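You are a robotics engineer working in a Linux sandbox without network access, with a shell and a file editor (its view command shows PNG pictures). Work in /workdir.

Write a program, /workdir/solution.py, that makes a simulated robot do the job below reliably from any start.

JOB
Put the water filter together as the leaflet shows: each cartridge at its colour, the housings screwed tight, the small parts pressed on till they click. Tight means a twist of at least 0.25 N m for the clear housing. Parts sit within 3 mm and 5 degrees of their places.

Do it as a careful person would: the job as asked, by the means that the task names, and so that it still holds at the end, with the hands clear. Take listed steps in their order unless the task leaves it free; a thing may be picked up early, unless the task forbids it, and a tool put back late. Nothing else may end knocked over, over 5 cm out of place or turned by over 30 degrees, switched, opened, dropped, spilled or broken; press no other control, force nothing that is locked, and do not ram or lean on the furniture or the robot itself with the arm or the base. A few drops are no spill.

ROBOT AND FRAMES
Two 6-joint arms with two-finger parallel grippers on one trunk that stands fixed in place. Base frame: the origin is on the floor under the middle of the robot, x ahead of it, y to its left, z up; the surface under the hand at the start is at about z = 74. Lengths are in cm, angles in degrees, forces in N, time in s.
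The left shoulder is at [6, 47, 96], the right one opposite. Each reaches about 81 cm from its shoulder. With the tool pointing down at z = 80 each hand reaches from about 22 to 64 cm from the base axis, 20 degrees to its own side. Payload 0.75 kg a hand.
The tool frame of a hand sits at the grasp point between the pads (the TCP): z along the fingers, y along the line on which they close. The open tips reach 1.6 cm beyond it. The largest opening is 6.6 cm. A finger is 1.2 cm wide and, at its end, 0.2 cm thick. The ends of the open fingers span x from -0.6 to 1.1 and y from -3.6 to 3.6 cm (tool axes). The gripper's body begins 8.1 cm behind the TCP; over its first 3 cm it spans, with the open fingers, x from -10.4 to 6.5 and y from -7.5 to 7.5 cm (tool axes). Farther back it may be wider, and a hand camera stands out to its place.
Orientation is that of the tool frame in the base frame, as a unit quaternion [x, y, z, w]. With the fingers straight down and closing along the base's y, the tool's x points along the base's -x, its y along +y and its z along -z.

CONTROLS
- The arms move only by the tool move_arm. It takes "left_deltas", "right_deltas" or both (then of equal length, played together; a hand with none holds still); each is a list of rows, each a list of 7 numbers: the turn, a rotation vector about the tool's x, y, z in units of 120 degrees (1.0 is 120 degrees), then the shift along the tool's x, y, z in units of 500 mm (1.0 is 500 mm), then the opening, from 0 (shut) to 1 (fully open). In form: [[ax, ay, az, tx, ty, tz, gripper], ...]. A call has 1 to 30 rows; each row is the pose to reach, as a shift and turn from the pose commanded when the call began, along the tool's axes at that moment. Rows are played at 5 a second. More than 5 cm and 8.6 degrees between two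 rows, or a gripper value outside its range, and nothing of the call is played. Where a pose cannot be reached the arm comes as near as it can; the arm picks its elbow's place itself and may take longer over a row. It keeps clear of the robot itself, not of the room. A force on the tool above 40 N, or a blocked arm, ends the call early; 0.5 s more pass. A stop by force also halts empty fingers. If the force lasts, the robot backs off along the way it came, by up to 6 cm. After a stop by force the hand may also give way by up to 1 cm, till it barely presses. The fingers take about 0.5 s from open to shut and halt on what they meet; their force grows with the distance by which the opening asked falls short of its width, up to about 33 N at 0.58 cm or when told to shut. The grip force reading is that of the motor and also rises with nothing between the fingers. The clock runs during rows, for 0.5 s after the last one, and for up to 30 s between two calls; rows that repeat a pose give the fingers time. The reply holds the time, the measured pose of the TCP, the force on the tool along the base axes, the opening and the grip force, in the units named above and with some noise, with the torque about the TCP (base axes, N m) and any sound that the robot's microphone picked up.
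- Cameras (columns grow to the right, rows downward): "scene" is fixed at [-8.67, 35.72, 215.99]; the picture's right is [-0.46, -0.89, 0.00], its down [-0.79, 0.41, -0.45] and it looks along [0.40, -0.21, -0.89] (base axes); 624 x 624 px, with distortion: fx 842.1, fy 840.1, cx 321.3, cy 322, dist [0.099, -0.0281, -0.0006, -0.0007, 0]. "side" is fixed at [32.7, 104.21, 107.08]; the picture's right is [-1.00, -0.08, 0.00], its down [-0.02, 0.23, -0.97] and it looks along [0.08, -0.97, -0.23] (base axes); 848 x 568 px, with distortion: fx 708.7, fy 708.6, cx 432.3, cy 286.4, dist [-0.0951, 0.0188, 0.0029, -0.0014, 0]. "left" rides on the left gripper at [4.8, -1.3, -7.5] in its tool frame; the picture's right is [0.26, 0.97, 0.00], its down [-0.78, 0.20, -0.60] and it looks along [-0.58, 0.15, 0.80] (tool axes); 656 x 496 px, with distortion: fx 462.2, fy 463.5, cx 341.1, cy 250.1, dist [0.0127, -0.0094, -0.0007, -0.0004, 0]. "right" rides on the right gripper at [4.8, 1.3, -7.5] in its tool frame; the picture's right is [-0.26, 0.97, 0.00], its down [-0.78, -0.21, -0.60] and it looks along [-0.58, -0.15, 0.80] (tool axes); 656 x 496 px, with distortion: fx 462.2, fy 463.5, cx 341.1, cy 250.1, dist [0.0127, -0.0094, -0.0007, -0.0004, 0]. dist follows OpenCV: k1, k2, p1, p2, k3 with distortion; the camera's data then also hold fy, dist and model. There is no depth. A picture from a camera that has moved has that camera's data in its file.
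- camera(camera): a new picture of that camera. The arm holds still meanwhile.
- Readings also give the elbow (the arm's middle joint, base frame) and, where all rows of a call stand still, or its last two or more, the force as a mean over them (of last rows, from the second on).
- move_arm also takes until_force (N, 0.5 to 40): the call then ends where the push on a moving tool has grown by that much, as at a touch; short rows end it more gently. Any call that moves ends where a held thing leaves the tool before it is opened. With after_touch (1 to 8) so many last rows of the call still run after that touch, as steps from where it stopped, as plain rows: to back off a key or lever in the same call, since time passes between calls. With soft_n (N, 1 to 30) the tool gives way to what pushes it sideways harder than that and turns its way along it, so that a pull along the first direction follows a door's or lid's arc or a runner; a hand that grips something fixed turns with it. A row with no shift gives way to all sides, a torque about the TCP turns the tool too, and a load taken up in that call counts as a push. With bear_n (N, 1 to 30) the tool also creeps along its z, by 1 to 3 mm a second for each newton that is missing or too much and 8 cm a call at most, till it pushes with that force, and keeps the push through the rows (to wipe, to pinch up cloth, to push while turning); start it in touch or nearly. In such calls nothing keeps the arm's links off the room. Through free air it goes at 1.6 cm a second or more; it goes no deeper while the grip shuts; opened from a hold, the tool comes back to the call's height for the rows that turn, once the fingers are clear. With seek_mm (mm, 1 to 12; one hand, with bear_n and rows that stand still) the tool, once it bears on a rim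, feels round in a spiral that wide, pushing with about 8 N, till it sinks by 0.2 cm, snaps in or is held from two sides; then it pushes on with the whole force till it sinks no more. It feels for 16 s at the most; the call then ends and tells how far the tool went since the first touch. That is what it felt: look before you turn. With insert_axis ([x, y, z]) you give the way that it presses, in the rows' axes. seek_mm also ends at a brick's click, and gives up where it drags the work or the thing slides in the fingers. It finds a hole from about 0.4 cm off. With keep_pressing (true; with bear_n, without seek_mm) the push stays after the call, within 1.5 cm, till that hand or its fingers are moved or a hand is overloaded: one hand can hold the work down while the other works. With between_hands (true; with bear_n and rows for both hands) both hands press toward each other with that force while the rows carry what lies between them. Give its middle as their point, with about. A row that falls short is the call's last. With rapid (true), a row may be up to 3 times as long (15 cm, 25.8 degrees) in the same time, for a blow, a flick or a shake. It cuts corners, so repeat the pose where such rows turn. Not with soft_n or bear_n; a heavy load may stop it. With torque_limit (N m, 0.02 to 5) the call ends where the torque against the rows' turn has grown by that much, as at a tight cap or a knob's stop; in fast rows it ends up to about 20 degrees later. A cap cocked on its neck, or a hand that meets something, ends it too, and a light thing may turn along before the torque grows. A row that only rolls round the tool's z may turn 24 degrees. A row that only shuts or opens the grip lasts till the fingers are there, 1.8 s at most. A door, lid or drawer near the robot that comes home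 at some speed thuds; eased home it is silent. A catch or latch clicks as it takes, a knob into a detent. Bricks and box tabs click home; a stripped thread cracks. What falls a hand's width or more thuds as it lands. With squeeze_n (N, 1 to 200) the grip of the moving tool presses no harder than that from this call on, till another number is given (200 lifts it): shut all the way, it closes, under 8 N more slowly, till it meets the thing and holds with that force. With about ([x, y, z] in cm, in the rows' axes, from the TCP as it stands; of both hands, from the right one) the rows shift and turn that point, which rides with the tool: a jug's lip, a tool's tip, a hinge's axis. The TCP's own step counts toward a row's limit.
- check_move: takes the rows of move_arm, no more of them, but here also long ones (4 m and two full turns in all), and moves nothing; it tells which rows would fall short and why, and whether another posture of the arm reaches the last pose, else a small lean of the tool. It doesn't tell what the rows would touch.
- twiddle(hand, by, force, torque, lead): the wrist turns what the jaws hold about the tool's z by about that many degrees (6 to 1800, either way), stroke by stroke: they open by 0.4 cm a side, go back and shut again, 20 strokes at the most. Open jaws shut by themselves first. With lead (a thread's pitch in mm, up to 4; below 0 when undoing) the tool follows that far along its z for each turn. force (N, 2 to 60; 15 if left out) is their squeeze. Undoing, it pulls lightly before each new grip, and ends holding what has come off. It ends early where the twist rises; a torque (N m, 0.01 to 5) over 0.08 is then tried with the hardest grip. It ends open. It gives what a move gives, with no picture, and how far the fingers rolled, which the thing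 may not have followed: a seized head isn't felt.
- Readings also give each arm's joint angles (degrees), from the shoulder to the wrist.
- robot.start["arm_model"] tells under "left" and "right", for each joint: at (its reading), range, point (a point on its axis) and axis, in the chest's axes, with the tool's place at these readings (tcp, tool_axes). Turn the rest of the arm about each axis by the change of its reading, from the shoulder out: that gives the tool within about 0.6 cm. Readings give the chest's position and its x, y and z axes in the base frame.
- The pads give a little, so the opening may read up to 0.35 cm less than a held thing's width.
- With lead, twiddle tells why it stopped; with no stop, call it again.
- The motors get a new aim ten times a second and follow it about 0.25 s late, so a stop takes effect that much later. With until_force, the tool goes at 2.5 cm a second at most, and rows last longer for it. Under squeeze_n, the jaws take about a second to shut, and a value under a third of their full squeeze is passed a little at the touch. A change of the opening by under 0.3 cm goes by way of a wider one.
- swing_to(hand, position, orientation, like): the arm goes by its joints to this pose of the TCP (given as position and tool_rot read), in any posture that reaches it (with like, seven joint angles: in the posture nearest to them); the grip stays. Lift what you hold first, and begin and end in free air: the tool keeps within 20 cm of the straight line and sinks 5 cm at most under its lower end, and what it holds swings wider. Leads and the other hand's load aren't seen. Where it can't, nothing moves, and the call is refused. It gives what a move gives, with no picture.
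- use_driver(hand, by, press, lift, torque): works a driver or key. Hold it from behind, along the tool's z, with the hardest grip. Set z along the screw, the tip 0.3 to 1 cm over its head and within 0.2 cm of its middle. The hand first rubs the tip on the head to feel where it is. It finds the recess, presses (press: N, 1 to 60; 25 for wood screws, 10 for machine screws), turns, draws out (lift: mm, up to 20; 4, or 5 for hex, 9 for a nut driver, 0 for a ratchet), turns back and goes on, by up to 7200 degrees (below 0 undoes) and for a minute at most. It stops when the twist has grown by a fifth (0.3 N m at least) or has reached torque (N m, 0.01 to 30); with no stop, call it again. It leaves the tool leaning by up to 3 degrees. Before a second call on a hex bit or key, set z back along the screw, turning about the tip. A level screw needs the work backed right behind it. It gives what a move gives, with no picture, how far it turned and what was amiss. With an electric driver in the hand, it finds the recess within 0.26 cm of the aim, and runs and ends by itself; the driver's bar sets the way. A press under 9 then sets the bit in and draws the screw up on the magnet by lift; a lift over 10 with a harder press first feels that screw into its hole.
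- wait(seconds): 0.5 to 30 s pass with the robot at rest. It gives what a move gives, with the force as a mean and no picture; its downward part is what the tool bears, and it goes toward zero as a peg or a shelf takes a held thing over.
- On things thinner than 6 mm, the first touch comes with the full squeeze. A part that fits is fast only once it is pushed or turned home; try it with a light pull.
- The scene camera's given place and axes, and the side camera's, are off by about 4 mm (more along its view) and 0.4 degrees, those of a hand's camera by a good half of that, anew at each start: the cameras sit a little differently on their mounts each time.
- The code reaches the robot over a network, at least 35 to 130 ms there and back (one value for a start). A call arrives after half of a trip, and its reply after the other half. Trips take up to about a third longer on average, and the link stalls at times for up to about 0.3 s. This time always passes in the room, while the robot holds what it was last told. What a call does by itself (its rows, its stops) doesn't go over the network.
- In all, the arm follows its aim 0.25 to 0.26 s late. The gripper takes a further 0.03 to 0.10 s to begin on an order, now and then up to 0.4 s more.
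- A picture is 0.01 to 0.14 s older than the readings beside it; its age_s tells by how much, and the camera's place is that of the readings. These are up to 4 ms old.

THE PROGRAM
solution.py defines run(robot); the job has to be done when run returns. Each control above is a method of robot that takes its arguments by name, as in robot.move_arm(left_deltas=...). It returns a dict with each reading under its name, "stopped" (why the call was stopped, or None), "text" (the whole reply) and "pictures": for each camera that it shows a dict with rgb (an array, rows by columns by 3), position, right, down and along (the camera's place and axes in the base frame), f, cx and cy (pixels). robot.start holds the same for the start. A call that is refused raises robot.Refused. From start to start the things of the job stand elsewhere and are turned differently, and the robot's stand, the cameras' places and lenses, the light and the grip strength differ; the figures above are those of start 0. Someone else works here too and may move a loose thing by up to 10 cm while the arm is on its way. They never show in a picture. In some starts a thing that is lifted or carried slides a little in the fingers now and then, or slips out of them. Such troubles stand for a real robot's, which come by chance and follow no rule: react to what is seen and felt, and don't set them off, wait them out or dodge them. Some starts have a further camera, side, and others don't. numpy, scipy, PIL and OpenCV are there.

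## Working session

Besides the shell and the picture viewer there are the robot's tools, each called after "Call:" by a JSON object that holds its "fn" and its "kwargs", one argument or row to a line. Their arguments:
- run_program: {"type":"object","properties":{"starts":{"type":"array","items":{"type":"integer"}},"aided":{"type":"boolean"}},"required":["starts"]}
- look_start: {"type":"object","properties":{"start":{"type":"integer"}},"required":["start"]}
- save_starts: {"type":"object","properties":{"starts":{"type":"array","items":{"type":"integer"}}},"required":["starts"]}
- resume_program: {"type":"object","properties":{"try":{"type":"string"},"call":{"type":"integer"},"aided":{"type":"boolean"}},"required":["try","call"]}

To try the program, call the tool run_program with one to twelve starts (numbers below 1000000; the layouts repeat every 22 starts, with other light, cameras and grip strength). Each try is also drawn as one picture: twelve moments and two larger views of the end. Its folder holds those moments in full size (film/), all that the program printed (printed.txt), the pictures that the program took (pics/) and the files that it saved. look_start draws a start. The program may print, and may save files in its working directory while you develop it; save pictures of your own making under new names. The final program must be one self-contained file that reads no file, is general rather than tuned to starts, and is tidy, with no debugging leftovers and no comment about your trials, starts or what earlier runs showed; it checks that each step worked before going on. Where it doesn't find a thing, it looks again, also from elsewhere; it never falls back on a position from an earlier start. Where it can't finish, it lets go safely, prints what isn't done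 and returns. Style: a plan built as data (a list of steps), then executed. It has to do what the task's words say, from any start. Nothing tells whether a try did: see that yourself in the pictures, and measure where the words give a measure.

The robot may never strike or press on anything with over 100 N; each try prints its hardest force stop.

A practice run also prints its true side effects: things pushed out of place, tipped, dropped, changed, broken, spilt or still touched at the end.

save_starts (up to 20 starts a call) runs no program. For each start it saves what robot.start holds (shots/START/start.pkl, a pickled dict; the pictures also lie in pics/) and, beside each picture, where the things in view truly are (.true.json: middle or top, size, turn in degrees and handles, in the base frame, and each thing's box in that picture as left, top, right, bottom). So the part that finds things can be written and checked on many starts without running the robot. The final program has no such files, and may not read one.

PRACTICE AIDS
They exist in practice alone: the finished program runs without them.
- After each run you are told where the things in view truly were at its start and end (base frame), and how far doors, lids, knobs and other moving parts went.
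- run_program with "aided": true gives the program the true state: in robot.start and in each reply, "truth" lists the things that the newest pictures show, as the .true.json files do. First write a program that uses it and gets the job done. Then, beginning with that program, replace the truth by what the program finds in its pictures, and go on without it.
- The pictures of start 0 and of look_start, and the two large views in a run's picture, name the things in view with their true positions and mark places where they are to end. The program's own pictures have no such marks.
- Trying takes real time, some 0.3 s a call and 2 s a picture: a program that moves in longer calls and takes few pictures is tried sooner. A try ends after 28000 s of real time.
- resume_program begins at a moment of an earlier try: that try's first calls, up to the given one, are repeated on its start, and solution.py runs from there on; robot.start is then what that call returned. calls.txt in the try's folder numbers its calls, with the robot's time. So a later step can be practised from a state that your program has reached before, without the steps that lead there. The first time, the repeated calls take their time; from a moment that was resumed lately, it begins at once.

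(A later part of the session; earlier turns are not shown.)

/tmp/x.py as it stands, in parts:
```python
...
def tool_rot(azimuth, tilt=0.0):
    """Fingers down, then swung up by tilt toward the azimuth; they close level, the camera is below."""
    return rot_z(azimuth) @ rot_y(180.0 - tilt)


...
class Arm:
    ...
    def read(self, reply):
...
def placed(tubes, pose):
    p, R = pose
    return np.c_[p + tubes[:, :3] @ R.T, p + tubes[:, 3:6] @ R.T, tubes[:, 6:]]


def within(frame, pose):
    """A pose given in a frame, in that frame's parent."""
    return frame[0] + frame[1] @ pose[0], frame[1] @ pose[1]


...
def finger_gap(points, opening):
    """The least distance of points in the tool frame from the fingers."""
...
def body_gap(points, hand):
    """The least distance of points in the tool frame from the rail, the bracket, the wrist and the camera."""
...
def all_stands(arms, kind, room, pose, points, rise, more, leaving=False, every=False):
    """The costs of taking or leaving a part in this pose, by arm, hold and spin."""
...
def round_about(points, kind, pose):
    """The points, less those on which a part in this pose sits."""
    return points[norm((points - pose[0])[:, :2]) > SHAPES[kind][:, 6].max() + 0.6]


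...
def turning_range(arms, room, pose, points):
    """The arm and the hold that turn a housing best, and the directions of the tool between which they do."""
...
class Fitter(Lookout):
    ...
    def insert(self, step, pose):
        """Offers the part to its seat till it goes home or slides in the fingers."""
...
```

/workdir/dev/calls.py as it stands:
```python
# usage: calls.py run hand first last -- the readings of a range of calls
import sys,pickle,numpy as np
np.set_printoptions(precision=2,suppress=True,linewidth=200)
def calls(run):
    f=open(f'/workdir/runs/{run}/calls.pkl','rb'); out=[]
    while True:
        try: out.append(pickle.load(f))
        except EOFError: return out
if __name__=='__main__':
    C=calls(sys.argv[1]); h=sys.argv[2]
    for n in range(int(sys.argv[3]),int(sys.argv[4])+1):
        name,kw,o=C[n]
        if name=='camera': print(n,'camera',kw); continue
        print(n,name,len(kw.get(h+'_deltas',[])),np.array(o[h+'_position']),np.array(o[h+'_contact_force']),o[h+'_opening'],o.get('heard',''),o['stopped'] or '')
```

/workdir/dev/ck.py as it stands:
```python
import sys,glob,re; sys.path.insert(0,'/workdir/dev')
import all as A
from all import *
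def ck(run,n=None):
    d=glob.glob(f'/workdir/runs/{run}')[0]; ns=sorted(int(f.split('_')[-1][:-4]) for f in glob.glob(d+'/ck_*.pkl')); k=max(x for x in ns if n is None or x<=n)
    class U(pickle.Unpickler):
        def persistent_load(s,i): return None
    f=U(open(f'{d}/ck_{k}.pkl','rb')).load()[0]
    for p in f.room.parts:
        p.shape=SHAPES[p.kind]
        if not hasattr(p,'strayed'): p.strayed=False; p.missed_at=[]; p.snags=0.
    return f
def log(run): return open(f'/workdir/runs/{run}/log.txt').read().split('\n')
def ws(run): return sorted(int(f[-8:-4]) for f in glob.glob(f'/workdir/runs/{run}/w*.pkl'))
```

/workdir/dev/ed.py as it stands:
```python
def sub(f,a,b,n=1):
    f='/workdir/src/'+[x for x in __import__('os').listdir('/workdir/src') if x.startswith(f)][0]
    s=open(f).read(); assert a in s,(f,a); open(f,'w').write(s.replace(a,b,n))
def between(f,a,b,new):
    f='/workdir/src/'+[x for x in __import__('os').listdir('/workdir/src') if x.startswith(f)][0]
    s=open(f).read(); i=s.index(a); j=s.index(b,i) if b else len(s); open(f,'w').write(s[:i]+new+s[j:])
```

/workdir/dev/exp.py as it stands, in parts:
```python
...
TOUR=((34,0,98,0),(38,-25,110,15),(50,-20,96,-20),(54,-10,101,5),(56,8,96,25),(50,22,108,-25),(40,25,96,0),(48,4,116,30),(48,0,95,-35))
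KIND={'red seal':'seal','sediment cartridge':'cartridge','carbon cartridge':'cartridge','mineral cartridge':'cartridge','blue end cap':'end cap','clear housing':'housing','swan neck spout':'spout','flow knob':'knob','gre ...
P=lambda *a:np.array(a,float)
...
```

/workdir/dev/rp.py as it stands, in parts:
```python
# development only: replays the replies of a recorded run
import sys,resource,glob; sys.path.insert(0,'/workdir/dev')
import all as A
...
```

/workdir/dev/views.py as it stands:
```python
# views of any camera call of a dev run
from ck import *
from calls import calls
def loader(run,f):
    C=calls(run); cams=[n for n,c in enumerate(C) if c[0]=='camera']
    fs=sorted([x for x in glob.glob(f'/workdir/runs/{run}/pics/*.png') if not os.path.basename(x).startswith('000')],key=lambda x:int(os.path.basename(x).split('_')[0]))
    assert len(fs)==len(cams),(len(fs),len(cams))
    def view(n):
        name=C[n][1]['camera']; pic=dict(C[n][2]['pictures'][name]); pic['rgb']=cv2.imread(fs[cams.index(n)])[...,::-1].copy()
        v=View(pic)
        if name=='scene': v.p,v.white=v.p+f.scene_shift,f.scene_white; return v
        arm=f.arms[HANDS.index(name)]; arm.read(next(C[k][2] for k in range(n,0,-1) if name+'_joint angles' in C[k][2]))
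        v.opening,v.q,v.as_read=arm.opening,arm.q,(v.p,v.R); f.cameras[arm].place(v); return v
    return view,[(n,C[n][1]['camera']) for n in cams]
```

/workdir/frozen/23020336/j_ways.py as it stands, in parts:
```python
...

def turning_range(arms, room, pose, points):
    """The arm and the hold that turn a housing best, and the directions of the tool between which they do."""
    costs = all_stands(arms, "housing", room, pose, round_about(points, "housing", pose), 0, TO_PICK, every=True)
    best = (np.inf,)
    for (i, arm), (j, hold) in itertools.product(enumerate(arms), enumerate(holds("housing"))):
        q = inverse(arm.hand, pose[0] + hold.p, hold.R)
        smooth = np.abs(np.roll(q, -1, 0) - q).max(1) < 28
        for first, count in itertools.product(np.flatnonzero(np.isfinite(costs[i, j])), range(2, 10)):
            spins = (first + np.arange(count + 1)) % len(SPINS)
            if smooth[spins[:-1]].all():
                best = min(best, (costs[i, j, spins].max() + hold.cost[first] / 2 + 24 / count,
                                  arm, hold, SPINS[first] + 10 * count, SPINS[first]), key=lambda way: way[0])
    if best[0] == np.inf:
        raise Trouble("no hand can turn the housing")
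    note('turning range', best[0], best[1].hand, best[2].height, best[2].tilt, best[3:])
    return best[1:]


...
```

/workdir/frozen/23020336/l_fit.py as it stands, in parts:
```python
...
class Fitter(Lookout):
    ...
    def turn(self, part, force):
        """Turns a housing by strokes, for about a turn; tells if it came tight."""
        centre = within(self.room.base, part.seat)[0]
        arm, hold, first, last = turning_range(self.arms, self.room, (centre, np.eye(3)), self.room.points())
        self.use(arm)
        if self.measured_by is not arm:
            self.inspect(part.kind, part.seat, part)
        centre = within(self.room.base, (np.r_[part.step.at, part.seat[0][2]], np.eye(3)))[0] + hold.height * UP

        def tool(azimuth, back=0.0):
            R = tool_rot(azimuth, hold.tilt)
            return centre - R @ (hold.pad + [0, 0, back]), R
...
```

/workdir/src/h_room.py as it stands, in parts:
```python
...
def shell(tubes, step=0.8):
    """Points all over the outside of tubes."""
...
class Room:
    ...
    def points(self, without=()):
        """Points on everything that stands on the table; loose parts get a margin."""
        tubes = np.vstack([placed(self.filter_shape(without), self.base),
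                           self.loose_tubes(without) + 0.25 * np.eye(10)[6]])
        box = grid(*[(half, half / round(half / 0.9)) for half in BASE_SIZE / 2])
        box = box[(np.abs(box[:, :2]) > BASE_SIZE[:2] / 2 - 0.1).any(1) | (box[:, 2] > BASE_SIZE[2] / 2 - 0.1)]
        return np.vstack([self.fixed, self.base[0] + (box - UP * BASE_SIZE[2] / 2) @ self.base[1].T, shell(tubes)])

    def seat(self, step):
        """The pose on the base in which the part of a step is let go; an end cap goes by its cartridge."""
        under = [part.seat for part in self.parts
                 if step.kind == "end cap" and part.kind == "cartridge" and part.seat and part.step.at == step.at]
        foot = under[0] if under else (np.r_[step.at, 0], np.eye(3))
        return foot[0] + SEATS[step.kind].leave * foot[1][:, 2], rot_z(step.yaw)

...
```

```bash
cd /workdir; cat src/d_calib.py | sed -n 1,60p; for s in 244 229 236 239; do echo "--- $s"; grep -n -B7 -A3 "TROUBLE" runs/036_start$s/log.txt | cut -c1-190; done
```

```text
# ---------------------------------------------------------------- hand cameras and calibration

# Cuts through a finger in the tool frame: z, from x, to x, and its inner and outer face beyond half the opening.
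FINGER = np.array([[1.64, -0.19, 0.79, 0.0, 0.27], [-2.0, -1.44, 1.56, 0.34, 1.73],
                   [-3.6, -2.0, 2.1, 0.45, 2.4], [-4.8, -2.4, 2.8, 0.45, 2.9], [-8.1, -2.4, 2.8, 0.45, 3.0]])


def finger_corners(opening, side):
    """Corners of one finger in the tool frame, indexed by cut, edge (-x, +x) and face (inner, outer)."""
    return np.array([[[(x, side * (opening / 2 + y), cut[0]) for y in cut[3:]] for x in cut[1:3]] for cut in FINGER])


def moved_by(pose, x):
    """A pose shifted by x[:3] and turned by x[3:], both along its parent's axes."""
    return pose[0] + x[:3], rot_vec(x[3:6]) @ pose[1]


class HandCamera:
    """The camera on one gripper: where it is said to sit in the tool frame, and where it truly does."""

    def __init__(self, arm):
        self.arm = arm
        self.said = self.mount = self.white = None

    def snap(self):
        view = View(self.arm.robot.camera(camera=self.arm.hand)["pictures"][self.arm.hand])
        view.opening, view.q, view.as_read = self.arm.opening, self.arm.q, (view.p, view.R)
        return view

    def look(self):
        view = self.snap()
        self.read_joints(view)
        self.place(view)
        return view

    def read_joints(self, view):
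        """The joint readings at the moment of the picture."""
        R = view.as_read[1] @ self.said[1].T
        q = inverse(self.arm.hand, view.as_read[0] - R @ self.said[0], R)
        if np.abs(q - view.q).max() < 3:
            view.q = q

    def place(self, view):
        """Gives the view its true pose and masks the fingers."""
        p, R = view.tool = forward(self.arm.hand, view.q + self.arm.offset)
        view.p, view.R, view.white = p + R @ self.mount[0], R @ self.mount[1], self.white
        hidden = np.zeros(view.clear.shape, np.uint8)
        for side in (-1, 1):
            for front, back in itertools.pairwise(finger_corners(view.opening, side)):
                pixels = view.project(p + np.linspace(front, back, 5).reshape(-1, 3) @ R.T)
                cv2.fillConvexPoly(hidden, cv2.convexHull(pixels.round().astype(np.int32)), 1)
        view.clear = 1 - cv2.dilate(hidden, np.ones((7, 7), np.uint8)).astype(np.float32)

    def find_fingers(self, views):
        """Finds the mount from the outline of the open fingers, which stands still while the room changes."""
        tools = [forward(self.arm.hand, view.q) for view in views]
        self.said = (np.mean([R.T @ (v.as_read[0] - p) for v, (p, R) in zip(views, tools)], 0),
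                     Rotation.from_matrix([R.T @ v.as_read[1] for v, (_, R) in zip(views, tools)]).mean().as_matrix())
--- 244
62- 127 in hand [-0.11 0.03 -0.03] [-4.41 1.28 -0.24] 0.81 1
63- 127 next stop 0.00 [57.50 13.61 77.84] True
64- 130 in hand [0.01 -0.00 -0.00] [-0.00 0.00 0.00] 0.78 1
65- 137 in hand [-0.02 -0.00 0.02] [0.00 0.00 -0.00] 0.60 1
66- 137 seal at [0.15 0.06 0.85] [-0.00 -0.00 1.00] [7.30 -4.30 -3.80] 0
67- 144 base [-0.00 0.06 -0.07] 0.04 0.53
68- 144 seated red seal [0.02 0.00 -0.10] [-0.10 -4.67 -0.00] 0.55 0.86
69: 144 TROUBLE the red seal sits amiss
70- 149 pick red seal [57.50 13.69 77.67] left 0.19 26 190 3.07 True
71- 153 locate red seal [0.03 -0.05 0.02] [-3.49 0.78 0.00] 0.68 0.92 0.68
72- 157 base [0.02 -0.01 -0.02] -0.06 0.59
--
366- 853 in hand [-0.00 -0.00 0.03] [0.34 0.00 0.30] 0.58 1
367- 859 offer [0.00 0.00 0.00] [0.03 -0.04 0.42] 1.10 [-3.10 -1.40 1.20]
368-   [861 t=1502.0] heard: snap
369- 861 press 4 [0.03 -0.03 0.05] [4.90 3.80 9.90] snap
370-   [863 t=1504.9] heard: pop
371- 868 base [-0.01 0.05 0.00] 0.52 0.41
372- 868 seated green elbow [-0.10 0.12 0.09] [-0.00 0.00 0.48] 0.69 0.65
373: 868 TROUBLE the green elbow sits amiss
374- 873 pick green elbow [63.80 -6.71 77.75] right 2.30 55 160 4.77 True
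375- 877 locate green elbow [-0.03 -0.05 0.01] [-0.10 -0.30 -0.09] 0.69 0.63 0.98
376- 878 room to grasp 1.54
--- 229
61- 122 room to grasp 3.75
62- 124 come to grasp [0.01 -0.01 -0.01] [0.16 -0.01 0.07]
63- 125 at grasp [0.01 -0.01 -0.01] [0.16 -0.01 0.07] [-3.30 -0.10 0.50] 1.00
64- 126 closed 5.47 5.56 [-0.08 -0.01 -0.05] [0.18 0.16 -0.22]
65- 128 in hand [-0.06 -0.02 0.02] [-0.00 0.00 0.00] 0.61 1
66- 128 next stop 0.15 [27.50 -39.50 73.49] False
67-   [129 t=201.5] heard: thud | stopped in row 29 (right hand): the held thing left the tool; the commanded pose is now the measured one
68: 129 TROUBLE the arm was stopped
69- 135 found clear housing 0.44 ([28.29 -34.38 76.36] [0.26 0.97 0.00] 75.00)
70- 135 early ()
71-== checkpoint 135 t=208.9 real=357 ('seal', 'red', (-12.0, 2.5), 0) mem=330 cpu=34
--
432- 972 room to grasp 8.83
433- 974 come to grasp [-0.05 0.00 -0.02] [0.11 0.22 -0.27]
434- 975 at grasp [-0.05 0.00 -0.02] [0.11 0.22 -0.27] [-2.40 -1.90 1.20] 0.92
435- 976 closed 2.29 2.34 [-0.16 -0.12 -0.02] [0.02 0.32 -0.22]
436- 978 in hand [-0.09 0.01 0.02] [-0.76 0.61 0.46] 0.61 1
437- 978 next stop 5.60 [30.50 5.50 73.49] False
438-   [979 t=1667.5] heard: thud | stopped in row 16 (right hand): the held thing left the tool; the commanded pose is now the measured one
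439: 979 TROUBLE the arm was stopped
440- 985 found green elbow 0.68 ([29.20 2.85 73.49] [0.00 0.00 1.00] -135.00)
441- 985 pick green elbow [29.20 2.85 73.49] left 1.80 34 190 1.18 True
442- 990 base [-0.02 -0.21 -0.04] 0.43 0.63
--
510-1120 next stop 0.78 [64.32 -27.38 77.12] True
511-1124 in hand [-0.09 -0.07 0.28] [-0.01 -0.00 -0.00] 0.58 1
512-1129 offer [0.00 0.00 0.00] [-0.05 -0.02 0.37] 1.10 [-1.80 -0.30 1.30]
513-   [1131 t=1930.8] heard: snap
514-1131 press 4 [0.01 -0.05 -0.03] [7.60 2.70 4.40] snap
515-1138 base [0.12 0.07 0.03] -0.49 0.46
516-1138 seated chrome spout [-0.03 0.06 -0.09] [0.00 0.00 6.45] 0.66 0.45
517:1138 TROUBLE the chrome spout sits amiss
518-1143 pick chrome spout [64.38 -27.32 77.06] right 5.40 34 80 0.58 True
519-1147 locate chrome spout [-0.07 -0.03 0.08] [-0.24 0.59 -1.27] 0.67 0.45 1.00
520-1148 room to grasp 1.51
--- 236
75- 154 room to grasp 1.14
76- 156 come to grasp [-0.05 0.04 -0.13] [0.07 0.59 -0.11]
77- 159 at grasp [-0.09 -0.02 -0.07] [-0.14 0.10 0.20] [0.60 0.80 6.70] 1.00
78- 160 closed 5.67 5.86 [-0.12 0.01 -0.08] [-0.16 0.27 0.02]
79- 162 in hand [-0.08 -0.02 0.17] [0.00 0.00 -0.00] 0.77 1
80- 162 next stop 0.08 [60.11 -5.63 77.65] True
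81-   [163 t=253.9] stopped in row 13 (right hand): the held thing left the tool; the commanded pose is now the measured one
82: 163 TROUBLE the arm was stopped
83- 169 found red seal 0.84 ([44.25 -2.75 74.06] [0.00 0.00 1.00] 0.00)
84- 169 pick red seal [44.25 -2.75 74.06] right 0.19 34 80 3.30 True
85- 173 any slant 0.27 0.84
--
248- 500 base [-0.01 0.01 -0.02] 0.00 0.82
249- 500 seated blue end cap [-0.01 -0.08 0.02] [0.05 0.08 -0.00] 0.86 0.78
250-== checkpoint 500 t=763.5 real=1139 ('end cap', 'blue', (5.0, 2.5), 0) mem=319 cpu=119
251- 500 pick blue end cap [54.75 31.55 74.06] left 1.95 26 230 5.10 False
252- 503 locate blue end cap [0.00 -0.50 0.00] [0.00 0.00 0.00] 0.00 0.00 1.00
253- 507 any slant 0.00 0.11
254- 507 locate blue end cap [2.81 3.29 3.98] [24.70 31.32 -106.70] 0.11 0.00 1.00
255: 507 TROUBLE the blue end cap is not where it was
256- 512 found blue end cap 0.67 ([63.15 35.40 74.06] [0.00 0.00 1.00] 0.00)
257- 512 pick blue end cap [63.15 35.40 74.06] left 1.95 18 350 5.18 False
258- 516 locate blue end cap [0.02 -0.07 -0.17] [0.00 -0.00 -0.00] 0.74 0.80 1.00
--
342- 734 room to grasp 9.00
343- 736 come to grasp [-0.21 -0.14 -0.05] [-0.73 0.16 -0.41]
344- 738 at grasp [0.05 0.08 0.05] [0.28 -0.17 0.08] [-1.20 -2.20 1.30] 1.00
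345- 739 closed 5.46 5.56 [0.06 0.10 0.04] [0.34 -0.13 0.19]
346- 741 in hand [-0.06 -0.03 0.11] [0.00 0.00 -0.00] 0.57 1
347- 741 next stop 0.01 [59.96 -5.57 78.98] True
348-   [742 t=1168.9] heard: thud | stopped in row 10 (right hand): the held thing left the tool; the commanded pose is now the measured one
349: 742 TROUBLE the arm was stopped
350- 748 found clear housing 0.43 ([36.20 -14.27 76.93] [-0.87 0.50 0.00] 150.00)
351- 748 pick clear housing [64.03 -36.70 74.06] right 7.20 41 300 0.46 True
352- 750 locate clear housing [0.03 0.01 -0.01] [0.00 0.00 0.00] 0.75 0.77 1.00
--- 239
392- 884 base [-0.02 -0.04 0.06] 0.11 0.53
393- 884 seated black knob [-0.02 -0.02 0.02] [-0.00 0.00 -0.00] 0.69 0.66
394-== checkpoint 884 t=1459.0 real=2351 ('spout', 'chrome', (13.5, 3.0), 0) mem=318 cpu=161
395- 884 pick chrome spout [40.40 -31.45 74.15] right 5.40 72 160 5.55 True
396- 889 base [-0.08 0.05 -0.07] 0.15 0.59
397- 893 locate chrome spout [-0.57 0.25 -0.21] [0.00 0.00 -5.15] 0.57 0.46 1.00
398- 894 room to grasp 8.70
399: 895 TROUBLE there is no clear way
400- 900 pick chrome spout [39.83 -31.20 73.94] right 5.40 -50 290 6.10 True
401- 904 locate chrome spout [-0.04 -0.01 0.04] [0.00 0.00 -0.14] 0.57 0.44 1.00
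402- 905 room to grasp 1.47
--
439-1001 offer [-0.05 0.18 0.00] [0.18 0.15 1.07] 1.10 [-5.70 -4.50 5.40]
440-1004 in hand [-0.00 0.01 -0.00] [0.00 -0.00 -0.00] 0.50 1
441-1009 offer [-0.10 -0.18 0.00] [-0.12 -0.14 0.39] 1.10 [-1.70 -1.50 0.60]
442-   [1011 t=1661.4] heard: snap
443-1011 press 4 [-0.13 -0.13 -0.12] [5.80 3.40 3.40] snap
444-1018 base [0.01 -0.00 -0.04] -0.05 0.66
445-1018 seated chrome spout [0.04 0.04 -0.03] [-0.00 0.00 5.78] 0.62 0.38
446:1018 TROUBLE the chrome spout sits amiss
447-1023 pick chrome spout [61.83 -4.04 77.72] right 5.40 48 110 1.13 True
448-1027 locate chrome spout [0.03 0.08 -0.05] [0.42 -0.26 0.84] 0.65 0.43 1.00
449-1028 room to grasp 3.64
```

```bash
cd /workdir; grep -h "turning range" runs/03[3-6]_*/log.txt | awk '{print $6,$7}' | sort | uniq -c; cat > /tmp/t.py <<'E'
from views import *
import multiprocessing as mp
def one(run):
    L=log(run); out=[]
    cks=[(int(l.split()[2]),l) for l in L if l.startswith('== checkpoint')]
    for (a,l),(b,_) in zip(cks,cks[1:]):
        if "'housing'" not in l: continue
        g=ck(run,b); room=g.room
        at=eval(l[l.index('('):l.index(' mem')])[2]
        hs=[p for p in room.parts if p.kind=='housing' and p.seat and p.step.at==at]
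        if not hs: continue
        caps=[p for p in room.parts if p.kind in('end cap','cartridge') and p.seat and p.step.at!=at and not any(h.kind=='housing' and h.seat and h.step.at==p.step.at for h in room.parts)]
        P=np.vstack([shell(placed(c.shape,within(room.base,c.seat)),0.3) for c in caps]) if caps else np.zeros((1,3))
        c=within(room.base,(np.r_[at,0.7],np.eye(3)))[0]; row=[]
        for low in (0,0.9):
            got=[]
            A.note=lambda *x: got.append(x[1])
            try: arm,hold,a1,a0=turning_range(g.arms,room,(c-low*UP,np.eye(3)),room.points())
            except Trouble: row.append('NONE'); continue
            gs=[]
            for az in np.arange(a0,a1+1,2.):
                R=tool_rot(az,hold.tilt); p=c+(hold.height-0.75)*UP-R@hold.pad
                gs.append((finger_gap((P-p)@R,6.6),body_gap((P-p)@R,arm.hand)))
            gs=np.min(gs,0)
            row.append(f'{got[0]:5.1f} {arm.hand:5} {hold.height} {hold.tilt:2} {a1-a0:2} gap {gs[0]:.2f} {gs[1]:.2f}')
        out.append(f'{run} {str(at):13} '+' | '.join(row))
    return out
runs=[os.path.basename(r) for r in sorted(glob.glob('/workdir/runs/03[3-6]_*')) if os.path.exists(r+'/calls.pkl')]
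with mp.Pool(2) as P: res=sum(P.map(one,runs),[])
print('\n'.join(res))
E
time dev/py /tmp/t.py
```

```text
     41 7.20 26
     75 7.20 34
    108 7.20 41
      5 7.20 48
     13 8.50 34
      9 8.50 41
     14 8.50 48
033_start134 (-12.0, 2.5)    4.2 right 7.2 41 80 gap 2.25 9.00 |   4.3 right 7.2 41 60 gap 2.59 9.00
033_start134 (-3.5, 2.5)     4.3 left  7.2 34 60 gap 1.02 2.82 |   4.4 left  7.2 34 60 gap 1.02 2.82
033_start134 (5.0, 2.5)      2.9 left  7.2 34 90 gap 9.00 9.00 |   2.9 left  7.2 34 90 gap 9.00 9.00
033_start135 (-12.0, 2.5)    4.5 right 7.2 41 60 gap 2.71 9.00 |   4.5 right 7.2 41 60 gap 2.71 9.00
033_start135 (-3.5, 2.5)     3.2 left  7.2 34 80 gap 0.98 2.06 |   3.5 left  7.2 34 80 gap 0.98 2.06
033_start135 (5.0, 2.5)      2.8 left  7.2 26 90 gap 9.00 9.00 |   2.9 left  7.2 34 90 gap 9.00 9.00
033_start136 (5.0, 2.5)      4.6 left  7.2 41 60 gap 0.23 2.50 |   5.0 left  8.5 41 60 gap 1.71 3.46
033_start136 (-3.5, 2.5)     3.2 left  7.2 34 80 gap 0.87 1.99 |   3.5 left  7.2 34 80 gap 0.87 1.99
033_start136 (-12.0, 2.5)    2.7 left  7.2 26 90 gap 9.00 9.00 |   3.1 left  7.2 26 80 gap 9.00 9.00
033_start137 (-12.0, 2.5)    5.9 right 8.5 48 60 gap 2.99 9.00 |   6.1 left  8.5 48 60 gap 1.12 2.61
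033_start137 (-3.5, 2.5)     3.7 left  7.2 34 70 gap 0.96 2.72 |   3.8 left  8.5 41 90 gap 1.74 2.11
033_start137 (5.0, 2.5)      2.8 left  7.2 34 90 gap 9.00 9.00 |   2.9 left  7.2 34 90 gap 9.00 9.00
033_start141 (-12.0, 2.5)    7.6 right 7.2 41 40 gap 0.19 2.71 |   7.9 right 8.5 41 40 gap 1.66 4.25
033_start141 (-3.5, 2.5)     3.8 right 7.2 41 70 gap 0.20 2.54 |   4.2 right 8.5 41 70 gap 1.70 3.90
033_start141 (5.0, 2.5)      3.2 right 7.2 34 80 gap 9.00 9.00 |   3.6 right 7.2 34 70 gap 9.00 9.00
033_start143 (5.0, 2.5)      4.4 left  7.2 41 60 gap 0.20 2.78 |   4.9 left  8.5 41 60 gap 1.68 4.32
033_start143 (-3.5, 2.5)     3.9 left  8.5 41 80 gap 1.68 4.09 |   4.3 left  8.5 41 70 gap 1.68 4.09
033_start143 (-12.0, 2.5)    3.3 left  8.5 34 90 gap 9.00 9.00 |   4.2 left  8.5 26 90 gap 9.00 9.00
033_start144 (5.0, 2.5)      6.8 left  7.2 41 50 gap 0.18 2.74 |   7.1 left  8.5 41 50 gap 1.67 4.28
033_start144 (-3.5, 2.5)     3.9 left  7.2 41 70 gap 0.22 2.55 |   4.2 left  8.5 41 70 gap 1.71 4.08
033_start144 (-12.0, 2.5)    3.3 left  8.5 34 90 gap 9.00 9.00 |   4.1 left  8.5 34 70 gap 9.00 9.00
033_start148 (-12.0, 2.5)    6.1 left  7.2 41 60 gap 2.57 9.00 |   5.9 left  7.2 41 60 gap 2.57 9.00
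033_start148 (-3.5, 2.5)     4.2 right 7.2 41 70 gap 0.23 2.32 |   4.7 right 8.5 41 70 gap 1.72 3.27
033_start148 (5.0, 2.5)      3.2 right 7.2 34 80 gap 9.00 9.00 |   3.3 right 7.2 34 80 gap 9.00 9.00
033_start150 (-12.0, 2.5)    5.1 right 7.2 41 60 gap 0.27 2.42 |   5.5 right 8.5 41 60 gap 1.75 3.36
033_start150 (-3.5, 2.5)     3.2 right 7.2 34 80 gap 0.97 1.94 |   3.4 right 8.5 34 90 gap 2.28 3.24
033_start150 (5.0, 2.5)      2.8 right 7.2 26 90 gap 9.00 9.00 |   3.0 right 7.2 34 90 gap 9.00 9.00
033_start151 (5.0, 2.5)      5.5 left  7.2 41 60 gap 0.23 2.57 |   5.9 left  8.5 41 60 gap 1.68 3.54
033_start151 (-3.5, 2.5)     3.5 left  8.5 41 90 gap 1.67 2.33 |   3.7 left  8.5 41 90 gap 1.67 2.33
033_start151 (-12.0, 2.5)    2.9 left  7.2 34 90 gap 9.00 9.00 |   3.1 left  7.2 34 90 gap 9.00 9.00
035_start156 (-12.0, 2.5)    4.3 right 7.2 41 60 gap 2.58 9.00 |   4.3 right 7.2 41 60 gap 2.58 9.00
035_start156 (-3.5, 2.5)     4.3 left  7.2 34 60 gap 0.94 2.76 |   4.3 left  7.2 34 60 gap 0.94 2.76
035_start156 (5.0, 2.5)      2.9 left  7.2 34 90 gap 9.00 9.00 |   2.9 left  7.2 34 90 gap 9.00 9.00
035_start157 (-12.0, 2.5)    4.6 right 7.2 41 60 gap 2.64 9.00 |   4.6 right 7.2 41 60 gap 2.64 9.00
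035_start157 (-3.5, 2.5)     3.2 left  7.2 34 80 gap 0.94 2.02 |   3.5 left  7.2 34 80 gap 0.94 2.02
035_start157 (5.0, 2.5)      2.8 left  7.2 26 90 gap 9.00 9.00 |   2.9 left  7.2 34 90 gap 9.00 9.00
035_start159 (-12.0, 2.5)    5.7 right 8.5 48 60 gap 2.94 9.00 |   6.4 left  8.5 48 60 gap 1.13 2.68
035_start159 (-3.5, 2.5)     3.7 left  7.2 41 70 gap 0.26 2.36 |   3.8 left  8.5 41 90 gap 1.73 2.27
035_start159 (5.0, 2.5)      2.8 left  7.2 34 90 gap 9.00 9.00 |   2.9 left  7.2 34 90 gap 9.00 9.00
035_start178 (-12.0, 2.5)    4.4 right 7.2 41 60 gap 2.53 9.00 |   4.3 right 7.2 41 60 gap 2.53 9.00
035_start178 (-3.5, 2.5)     4.4 left  7.2 34 60 gap 0.94 2.71 |   4.4 left  7.2 34 60 gap 0.94 2.71
035_start178 (5.0, 2.5)      2.8 left  7.2 26 90 gap 9.00 9.00 |   2.9 left  7.2 34 90 gap 9.00 9.00
035_start179 (-12.0, 2.5)    4.6 right 7.2 41 60 gap 2.65 9.00 |   4.6 right 7.2 41 60 gap 2.65 9.00
035_start179 (-3.5, 2.5)     3.3 left  7.2 34 80 gap 0.98 1.97 |   3.6 left  8.5 41 90 gap 1.76 2.40
035_start179 (5.0, 2.5)      2.8 left  7.2 26 90 gap 9.00 9.00 |   2.9 left  7.2 34 90 gap 9.00 9.00
035_start181 (-12.0, 2.5)    5.8 right 8.5 48 60 gap 2.89 9.00 |   6.1 left  8.5 48 60 gap 1.09 2.64
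035_start181 (-3.5, 2.5)     3.5 left  8.5 41 90 gap 1.67 2.31 |   3.6 left  8.5 41 90 gap 1.67 2.31
035_start181 (5.0, 2.5)      2.8 left  7.2 34 90 gap 9.00 9.00 |   3.0 left  7.2 34 90 gap 9.00 9.00
035_start200 (-12.0, 2.5)    4.3 right 7.2 41 60 gap 2.56 9.00 |   4.3 right 7.2 41 60 gap 2.56 9.00
035_start200 (-3.5, 2.5)     4.3 left  7.2 34 60 gap 1.03 2.76 |   4.3 left  7.2 34 60 gap 1.03 2.76
035_start201 (-12.0, 2.5)    4.5 right 7.2 41 60 gap 2.64 9.00 |   4.5 right 7.2 41 60 gap 2.64 9.00
035_start201 (-3.5, 2.5)     3.2 left  7.2 34 80 gap 0.96 2.03 |   3.5 left  7.2 34 80 gap 0.96 2.03
035_start201 (5.0, 2.5)      2.8 left  7.2 26 90 gap 9.00 9.00 |   2.9 left  7.2 34 90 gap 9.00 9.00
035_start203 (-12.0, 2.5)    5.7 right 8.5 48 60 gap 2.93 9.00 |   6.1 left  8.5 48 60 gap 1.09 2.65
035_start203 (-3.5, 2.5)     3.7 left  8.5 41 90 gap 1.69 2.18 |   3.7 left  8.5 41 90 gap 1.69 2.18
035_start203 (5.0, 2.5)      2.8 left  7.2 34 90 gap 9.00 9.00 |   3.0 left  7.2 34 90 gap 9.00 9.00
035_start222 (-12.0, 2.5)    4.2 right 7.2 41 80 gap 2.27 9.00 |   4.3 right 7.2 41 60 gap 2.62 9.00
035_start222 (-3.5, 2.5)     4.3 left  7.2 34 60 gap 0.98 2.81 |   4.7 left  7.2 34 60 gap 0.98 2.81
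035_start222 (5.0, 2.5)      2.9 left  7.2 34 90 gap 9.00 9.00 |   2.9 left  7.2 34 90 gap 9.00 9.00
036_start223 (-12.0, 2.5)    4.7 right 7.2 41 60 gap 2.67 9.00 |   4.7 right 7.2 41 60 gap 2.67 9.00
036_start223 (-3.5, 2.5)     3.4 left  7.2 34 80 gap 1.00 1.96 |   3.7 left  8.5 41 90 gap 1.77 2.39
036_start223 (5.0, 2.5)      2.8 left  7.2 26 90 gap 9.00 9.00 |   3.0 left  7.2 34 90 gap 9.00 9.00
036_start225 (-12.0, 2.5)    5.8 right 8.5 48 60 gap 2.95 9.00 |   6.2 left  8.5 48 60 gap 1.10 2.70
036_start225 (-3.5, 2.5)     3.7 left  7.2 34 70 gap 0.88 2.83 |   3.7 left  8.5 41 90 gap 1.66 2.23
036_start225 (5.0, 2.5)      2.8 left  7.2 34 90 gap 9.00 9.00 |   3.0 left  7.2 34 90 gap 9.00 9.00
036_start228 (5.0, 2.5)      8.1 left  7.2 41 40 gap 0.17 2.53 |   8.3 left  8.5 41 40 gap 1.67 4.06
036_start228 (-3.5, 2.5)     3.6 left  7.2 41 80 gap 0.17 2.06 |   3.8 left  7.2 34 70 gap 0.88 2.59
036_start228 (-12.0, 2.5)    2.9 left  7.2 26 90 gap 9.00 9.00 |   3.1 left  7.2 34 90 gap 9.00 9.00
036_start229 (-12.0, 2.5)    6.9 right 8.5 48 50 gap 1.10 3.34 |   6.9 right 8.5 48 60 gap 1.10 3.05
036_start229 (-3.5, 2.5)     3.8 right 7.2 41 70 gap 0.19 2.54 |   4.3 right 8.5 41 70 gap 1.68 3.90
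036_start229 (5.0, 2.5)      3.3 right 8.5 34 90 gap 9.00 9.00 |   3.9 right 7.2 34 80 gap 9.00 9.00
036_start231 (5.0, 2.5)      4.3 left  7.2 41 60 gap 0.23 2.83 |   4.8 left  8.5 41 60 gap 1.72 4.37
036_start231 (-3.5, 2.5)     4.0 left  8.5 41 80 gap 1.73 4.10 |   4.3 left  8.5 41 70 gap 1.73 4.10
036_start231 (-12.0, 2.5)    3.3 left  8.5 34 90 gap 9.00 9.00 |   4.0 left  8.5 26 90 gap 9.00 9.00
036_start233 (-3.5, 2.5)     5.6 left  7.2 41 60 gap 0.25 2.59 |   5.9 left  8.5 41 60 gap 1.73 4.10
036_start233 (5.0, 2.5)      4.2 right 7.2 41 70 gap 9.00 9.00 |   4.2 right 7.2 41 70 gap 9.00 9.00
036_start233 (-12.0, 2.5)    3.5 left  7.2 41 80 gap 9.00 9.00 |   3.9 left  7.2 41 70 gap 9.00 9.00
036_start236 (-12.0, 2.5)    5.4 left  7.2 41 60 gap 2.56 9.00 |   5.3 left  7.2 41 60 gap 2.56 9.00
036_start236 (-3.5, 2.5)     4.1 right 7.2 41 70 gap 0.20 2.37 |   4.6 right 8.5 41 70 gap 1.69 3.32
036_start236 (5.0, 2.5)      3.2 right 7.2 34 80 gap 9.00 9.00 |   3.3 right 7.2 34 90 gap 9.00 9.00
036_start239 (5.0, 2.5)      5.7 left  7.2 41 50 gap 0.20 2.65 |   6.1 left  8.5 41 60 gap 1.68 3.47
036_start239 (-3.5, 2.5)     3.5 left  8.5 41 90 gap 1.70 2.33 |   3.7 left  8.5 41 90 gap 1.70 2.33
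036_start239 (-12.0, 2.5)    3.0 left  7.2 34 90 gap 9.00 9.00 |   3.0 left  7.2 34 90 gap 9.00 9.00
036_start244 (-12.0, 2.5)    4.2 right 7.2 41 80 gap 2.24 9.00 |   4.3 right 7.2 41 60 gap 2.58 9.00
036_start244 (-3.5, 2.5)     4.4 left  7.2 34 60 gap 0.94 2.77 |   4.8 left  7.2 34 60 gap 0.94 2.77
036_start244 (5.0, 2.5)      2.9 left  7.2 34 90 gap 9.00 9.00 |   2.9 left  7.2 34 90 gap 9.00 9.00
036_start266 (-12.0, 2.5)    4.0 right 7.2 41 80 gap 2.22 9.00 |   4.2 right 7.2 41 80 gap 2.22 9.00
036_start266 (-3.5, 2.5)     4.4 left  7.2 34 60 gap 0.95 2.71 |   4.6 left  7.2 34 60 gap 0.95 2.71
036_start266 (5.0, 2.5)      2.9 left  7.2 34 90 gap 9.00 9.00 |   2.9 left  7.2 34 90 gap 9.00 9.00
real	0m23.971s
user	0m45.760s
sys	0m0.316s
```

```bash
cd /workdir; cat > /tmp/e.py <<'E'
import sys; sys.path.insert(0,'/workdir/dev')
from ed import *
sub('j_','''    """The arm and the hold that turn a housing best, and the directions of the tool between which they do."""
    costs = all_stands(arms, "housing", room, pose, round_about(points, "housing", pose), 0, TO_PICK, every=True)
''','''    """The arm and the hold that turn a housing best, and the directions of the tool between which they do.
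    Things round about count as higher than they are, since the hand sags and sinks with the thread."""
    points = round_about(room.points(), "housing", pose) + 0.9 * UP
    costs = all_stands(arms, "housing", room, pose, points, 0, TO_PICK, every=True)
''')
sub('j_','def turning_range(arms, room, pose, points):','def turning_range(arms, room, pose):')
sub('l_','(centre, np.eye(3)), self.room.points())','(centre, np.eye(3)))')
E
python /tmp/e.py; sed -i 's/for low in (0,0.9):/for low in (0,):/; s/(c-low\*UP,np.eye(3)),room.points())/(c,np.eye(3)))/' /tmp/t.py; dev/py /tmp/t.py | awk '{print $4,$6,$7,$8,$10,$11,$1}' | sort -k5 -n | awk '{printf "%s | ", $0; if (NR%3==0) print ""}'
python - <<'E'
import glob,re
for r in sorted(glob.glob('/workdir/runs/03[3-6]_*/log.txt')):
    L=open(r).read().split('\n'); tr=None; strokes=[]
    for l in L:
        if 'turning range' in l: tr=l.split()[4:7]; strokes=[]
        elif ' stroke ' in l: strokes.append(l)
        elif l.startswith('== checkpoint') and tr:
            st=[s for s in strokes if 'False' in s]
            if tr[1]=='8.50' or len(st)<2: print(r.split('/')[-2],tr,len(strokes),[(s.split()[3],re.findall(r'\[([^\]]*)\]',s)[3].split()[2]) for s in st])
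            tr=None
E
```

```text
3.6 7.2 34 80 0.94 2.02 035_start157 | 4.3 7.2 34 60 0.94 2.76 035_start156 | 4.4 7.2 34 60 0.94 2.71 035_start178 | 
4.8 7.2 34 60 0.94 2.77 036_start244 | 4.6 7.2 34 60 0.95 2.71 036_start266 | 3.5 7.2 34 80 0.96 2.03 035_start201 | 
3.5 7.2 34 80 0.98 2.06 033_start135 | 4.7 7.2 34 60 0.98 2.81 035_start222 | 4.5 7.2 34 60 1.02 2.82 033_start134 | 
4.3 7.2 34 60 1.03 2.76 035_start200 | 6.9 8.5 48 50 1.10 3.34 036_start229 | 3.8 8.5 41 90 1.66 2.23 036_start225 | 
8.0 8.5 41 40 1.66 4.25 033_start141 | 3.7 8.5 41 90 1.67 2.31 035_start181 | 3.7 8.5 41 90 1.67 2.33 033_start151 | 
3.9 8.5 41 80 1.67 3.01 036_start228 | 7.3 8.5 41 50 1.67 4.28 033_start144 | 8.5 8.5 41 40 1.67 4.06 036_start228 | 
4.3 8.5 41 70 1.68 3.90 036_start229 | 4.4 8.5 41 70 1.68 4.09 033_start143 | 4.9 8.5 41 60 1.68 4.32 033_start143 | 
6.0 8.5 41 60 1.68 3.54 033_start151 | 6.2 8.5 41 50 1.68 4.18 036_start239 | 3.7 8.5 41 90 1.69 2.18 035_start203 | 
4.6 8.5 41 70 1.69 3.32 036_start236 | 3.7 8.5 41 90 1.70 2.33 036_start239 | 4.2 8.5 41 70 1.70 3.90 033_start141 | 
4.2 8.5 41 70 1.71 4.08 033_start144 | 5.1 8.5 41 60 1.71 3.46 033_start136 | 4.7 8.5 41 70 1.72 3.27 033_start148 | 
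4.8 8.5 41 60 1.72 4.37 036_start231 | 3.8 8.5 41 90 1.73 2.27 035_start159 | 4.3 8.5 41 70 1.73 4.10 036_start231 | 
6.1 8.5 41 60 1.73 4.10 036_start233 | 3.8 8.5 41 90 1.74 2.11 033_start137 | 5.6 8.5 41 60 1.75 3.36 033_start150 | 
3.6 8.5 41 90 1.76 2.40 035_start179 | 3.7 8.5 41 90 1.77 2.39 036_start223 | 3.5 8.5 34 90 2.18 3.26 033_start136 | 
4.2 7.2 41 80 2.22 9.00 036_start266 | 3.4 8.5 34 90 2.28 3.24 033_start150 | 4.4 7.2 41 60 2.53 9.00 035_start178 | 
4.3 7.2 41 60 2.56 9.00 035_start200 | 5.4 7.2 41 60 2.56 9.00 036_start236 | 6.1 7.2 41 60 2.57 9.00 033_start148 | 
4.3 7.2 41 60 2.58 9.00 035_start156 | 4.3 7.2 41 60 2.58 9.00 036_start244 | 4.3 7.2 41 60 2.59 9.00 033_start134 | 
4.3 7.2 41 60 2.62 9.00 035_start222 | 4.5 7.2 41 60 2.64 9.00 035_start201 | 4.6 7.2 41 60 2.64 9.00 035_start157 | 
4.6 7.2 41 60 2.65 9.00 035_start179 | 4.7 7.2 41 60 2.67 9.00 036_start223 | 4.5 7.2 41 60 2.71 9.00 033_start135 | 
5.8 8.5 48 60 2.89 9.00 035_start181 | 5.7 8.5 48 60 2.93 9.00 035_start203 | 5.7 8.5 48 60 2.94 9.00 035_start159 | 
5.8 8.5 48 60 2.95 9.00 036_start225 | 5.9 8.5 48 60 2.99 9.00 033_start137 | 2.9 7.2 34 90 9.00 9.00 033_start134 | 
2.9 7.2 34 90 9.00 9.00 033_start135 | 2.9 7.2 34 90 9.00 9.00 033_start137 | 2.9 7.2 34 90 9.00 9.00 035_start156 | 
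2.9 7.2 34 90 9.00 9.00 035_start157 | 2.9 7.2 34 90 9.00 9.00 035_start159 | 2.9 7.2 34 90 9.00 9.00 035_start178 | 
2.9 7.2 34 90 9.00 9.00 035_start201 | 2.9 7.2 34 90 9.00 9.00 035_start222 | 2.9 7.2 34 90 9.00 9.00 036_start244 | 
2.9 7.2 34 90 9.00 9.00 036_start266 | 3.0 7.2 34 90 9.00 9.00 033_start150 | 3.0 7.2 34 90 9.00 9.00 035_start179 | 
3.0 7.2 34 90 9.00 9.00 035_start181 | 3.0 7.2 34 90 9.00 9.00 035_start203 | 3.0 7.2 34 90 9.00 9.00 036_start223 | 
3.0 7.2 34 90 9.00 9.00 036_start225 | 3.0 7.2 34 90 9.00 9.00 036_start239 | 3.1 7.2 34 90 9.00 9.00 033_start136 | 
3.1 7.2 34 90 9.00 9.00 033_start151 | 3.1 7.2 34 90 9.00 9.00 036_start228 | 3.3 7.2 34 80 9.00 9.00 033_start148 | 
3.3 7.2 34 80 9.00 9.00 036_start236 | 3.7 7.2 34 70 9.00 9.00 033_start141 | 3.9 7.2 34 80 9.00 9.00 036_start229 | 
4.0 7.2 41 70 9.00 9.00 036_start233 | 4.1 8.5 26 90 9.00 9.00 036_start231 | 4.1 8.5 34 70 9.00 9.00 033_start144 | 
4.2 7.2 41 70 9.00 9.00 036_start233 | 4.3 8.5 41 70 9.00 9.00 033_start143 | 033_start137 ['right', '8.50', '48'] 5 [('58', '-0.57'), ('1', '-0.52')]
033_start143 ['left', '8.50', '34'] 4 [('6', '-0.63'), ('1', '-0.51')]
033_start144 ['left', '8.50', '34'] 4 [('12', '-0.61'), ('0', '-0.37')]
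033_start151 ['left', '8.50', '41'] 4 [('2', '-0.78'), ('0', '-0.68')]
035_start159 ['right', '8.50', '48'] 6 [('14', '-0.62'), ('0', '-0.32')]
035_start181 ['right', '8.50', '48'] 5 [('58', '-0.61'), ('0', '-0.55')]
035_start181 ['left', '8.50', '41'] 4 [('10', '-0.80'), ('0', '-0.54')]
035_start201 ['right', '7.20', '41'] 7 []
035_start203 ['right', '8.50', '48'] 6 [('2', '-0.51'), ('0', '-0.39')]
035_start203 ['left', '8.50', '41'] 3 [('88', '-0.48'), ('1', '-0.62')]
035_start222 ['right', '7.20', '41'] 5 []
036_start225 ['right', '8.50', '48'] 5 [('48', '-0.38'), ('1', '-0.33')]
036_start229 ['right', '8.50', '48'] 6 [('8', '-0.38'), ('0', '-0.14')]
036_start229 ['right', '8.50', '34'] 4 [('13', '-0.55'), ('14', '-0.25')]
036_start231 ['left', '8.50', '34'] 4 [('40', '-0.33'), ('1', '-0.25')]
036_start231 ['left', '8.50', '34'] 4 [('8', '-0.42'), ('1', '-0.42')]
036_start239 ['left', '8.50', '41'] 4 [('3', '-0.70'), ('0', '-0.72')]
```

```bash
cd /workdir; for r in 035_start201 035_start222; do echo "--- $r"; awk '/checkpoint.*housing/{c++} c==1' runs/$r/log.txt | grep -v "^ *[0-9]* \(room\|locate\|come\|at grasp\|base\)" | tail -32 | cut -c1-150; done
```

```text
--- 035_start201
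== checkpoint 365 t=541.1 real=886 ('housing', 'clear', (-12.0, 2.5), 0) mem=307 cpu=86
 365 pick clear housing [34.80 -15.70 73.86] right 7.20 41 160 0.48 True
 381 closed 5.49 5.56 [-0.04 -0.08 0.03] [-0.35 0.10 0.07]
 383 in hand [-0.01 -0.01 0.08] [0.00 -0.00 -0.00] 0.40 1
 383 next stop 0.05 [57.08 -1.16 78.90] True
 387 in hand [-0.00 -0.02 0.05] [0.00 -0.00 -0.00] 0.55 1
 392 offer [0.00 0.00 0.00] [0.05 -0.10 7.51] 7.85 [0.10 -0.80 -0.10]
 396 press 2 [-0.10 -0.09 -0.06] [-2.30 -1.80 5.20] 
 397 in hand [0.03 -0.00 -0.02] [0.00 0.00 -0.00] 0.41 1
 397 home? [-0.13 -0.12 -0.06] [0.00 0.00 1.00]
 404 seated clear housing [0.08 -0.03 -0.06] [-0.11 -0.03 -0.00] 0.62 0.56
 404 turning range 4.50 right 7.20 41 (70 10)
 408 stroke True 59 [-0.03 -0.01 -0.03] [57.13 -1.23 85.03] [-3.00 -4.10 3.70] [-0.02 -0.07 0.11] 5.47
 413 stroke True 59 [-0.17 0.02 -0.08] [57.15 -1.24 84.98] [-4.10 -4.30 3.70] [0.02 -0.09 0.11] 5.47
 418 stroke True 59 [-0.10 0.08 0.00] [57.13 -1.21 84.92] [-4.10 -5.10 3.20] [-0.01 -0.07 0.15] 5.50
 423 stroke True 59 [-0.04 0.04 0.07] [57.17 -1.17 84.87] [-4.00 -5.20 4.90] [-0.07 -0.08 0.16] 5.43
 428 stroke True 59 [-0.17 -0.04 -0.06] [57.22 -1.16 84.81] [-3.50 -4.90 3.60] [-0.06 -0.07 0.09] 5.51
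 433 stroke True 60 [-0.07 -0.06 -0.05] [57.26 -1.18 84.76] [-3.40 -4.80 3.50] [-0.05 -0.11 0.10] 5.47
 438 stroke True 60 [-0.02 -0.03 -0.01] [57.21 -1.19 84.70] [-2.80 -3.00 4.60] [-0.10 -0.06 0.04] 5.47
 445 seated clear housing [0.09 -0.11 -0.05] [-0.04 -0.02 0.00] 0.59 0.56
--- 035_start222
== checkpoint 394 t=615.9 real=1018 ('housing', 'clear', (-12.0, 2.5), 0) mem=309 cpu=117
 394 pick clear housing [47.92 -25.33 74.06] right 7.20 41 280 0.42 True
 411 closed 5.44 5.56 [-0.13 -0.04 -0.06] [-0.09 0.04 0.07]
 413 in hand [0.05 -0.03 0.12] [-0.00 0.00 0.00] 0.53 1
 413 next stop 0.00 [58.28 -3.59 79.09] True
 417 in hand [0.04 -0.01 -0.02] [-0.00 0.00 0.00] 0.51 1
 420 offer [0.00 0.00 0.00] [0.05 0.03 7.20] 7.85 [0.20 1.20 0.60]
 425 press 2 [-0.06 -0.06 -0.01] [-2.30 -1.70 6.30] 
 426 in hand [0.02 0.02 -0.03] [-0.00 0.00 0.00] 0.39 1
 426 home? [-0.11 -0.07 -0.01] [0.00 0.00 1.00]
 433 seated clear housing [0.06 -0.03 0.02] [-0.61 -0.07 -0.00] 0.56 0.63
 433 turning range 4.18 right 7.20 41 (80 0)
 437 stroke True 80 [0.02 -0.01 0.08] [58.34 -3.58 85.30] [-2.00 -4.90 3.30] [0.04 -0.09 0.12] 5.50
 442 stroke True 80 [-0.12 0.13 0.12] [58.40 -3.59 85.23] [-4.00 -5.70 3.50] [-0.08 -0.18 0.10] 5.46
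 447 stroke True 79 [-0.08 0.00 0.02] [58.44 -3.53 85.16] [-4.40 -4.50 2.50] [-0.02 -0.07 0.11] 5.50
 452 stroke True 79 [-0.12 0.04 0.05] [58.47 -3.53 85.09] [-4.40 -4.90 3.80] [0.01 -0.12 0.13] 5.48
 457 stroke True 79 [-0.20 -0.00 0.01] [58.49 -3.51 85.01] [-5.50 -6.20 4.30] [-0.07 0.07 0.13] 5.51
 464 seated clear housing [0.03 0.09 0.08] [-0.60 -0.23 -0.00] 0.54 0.58
```

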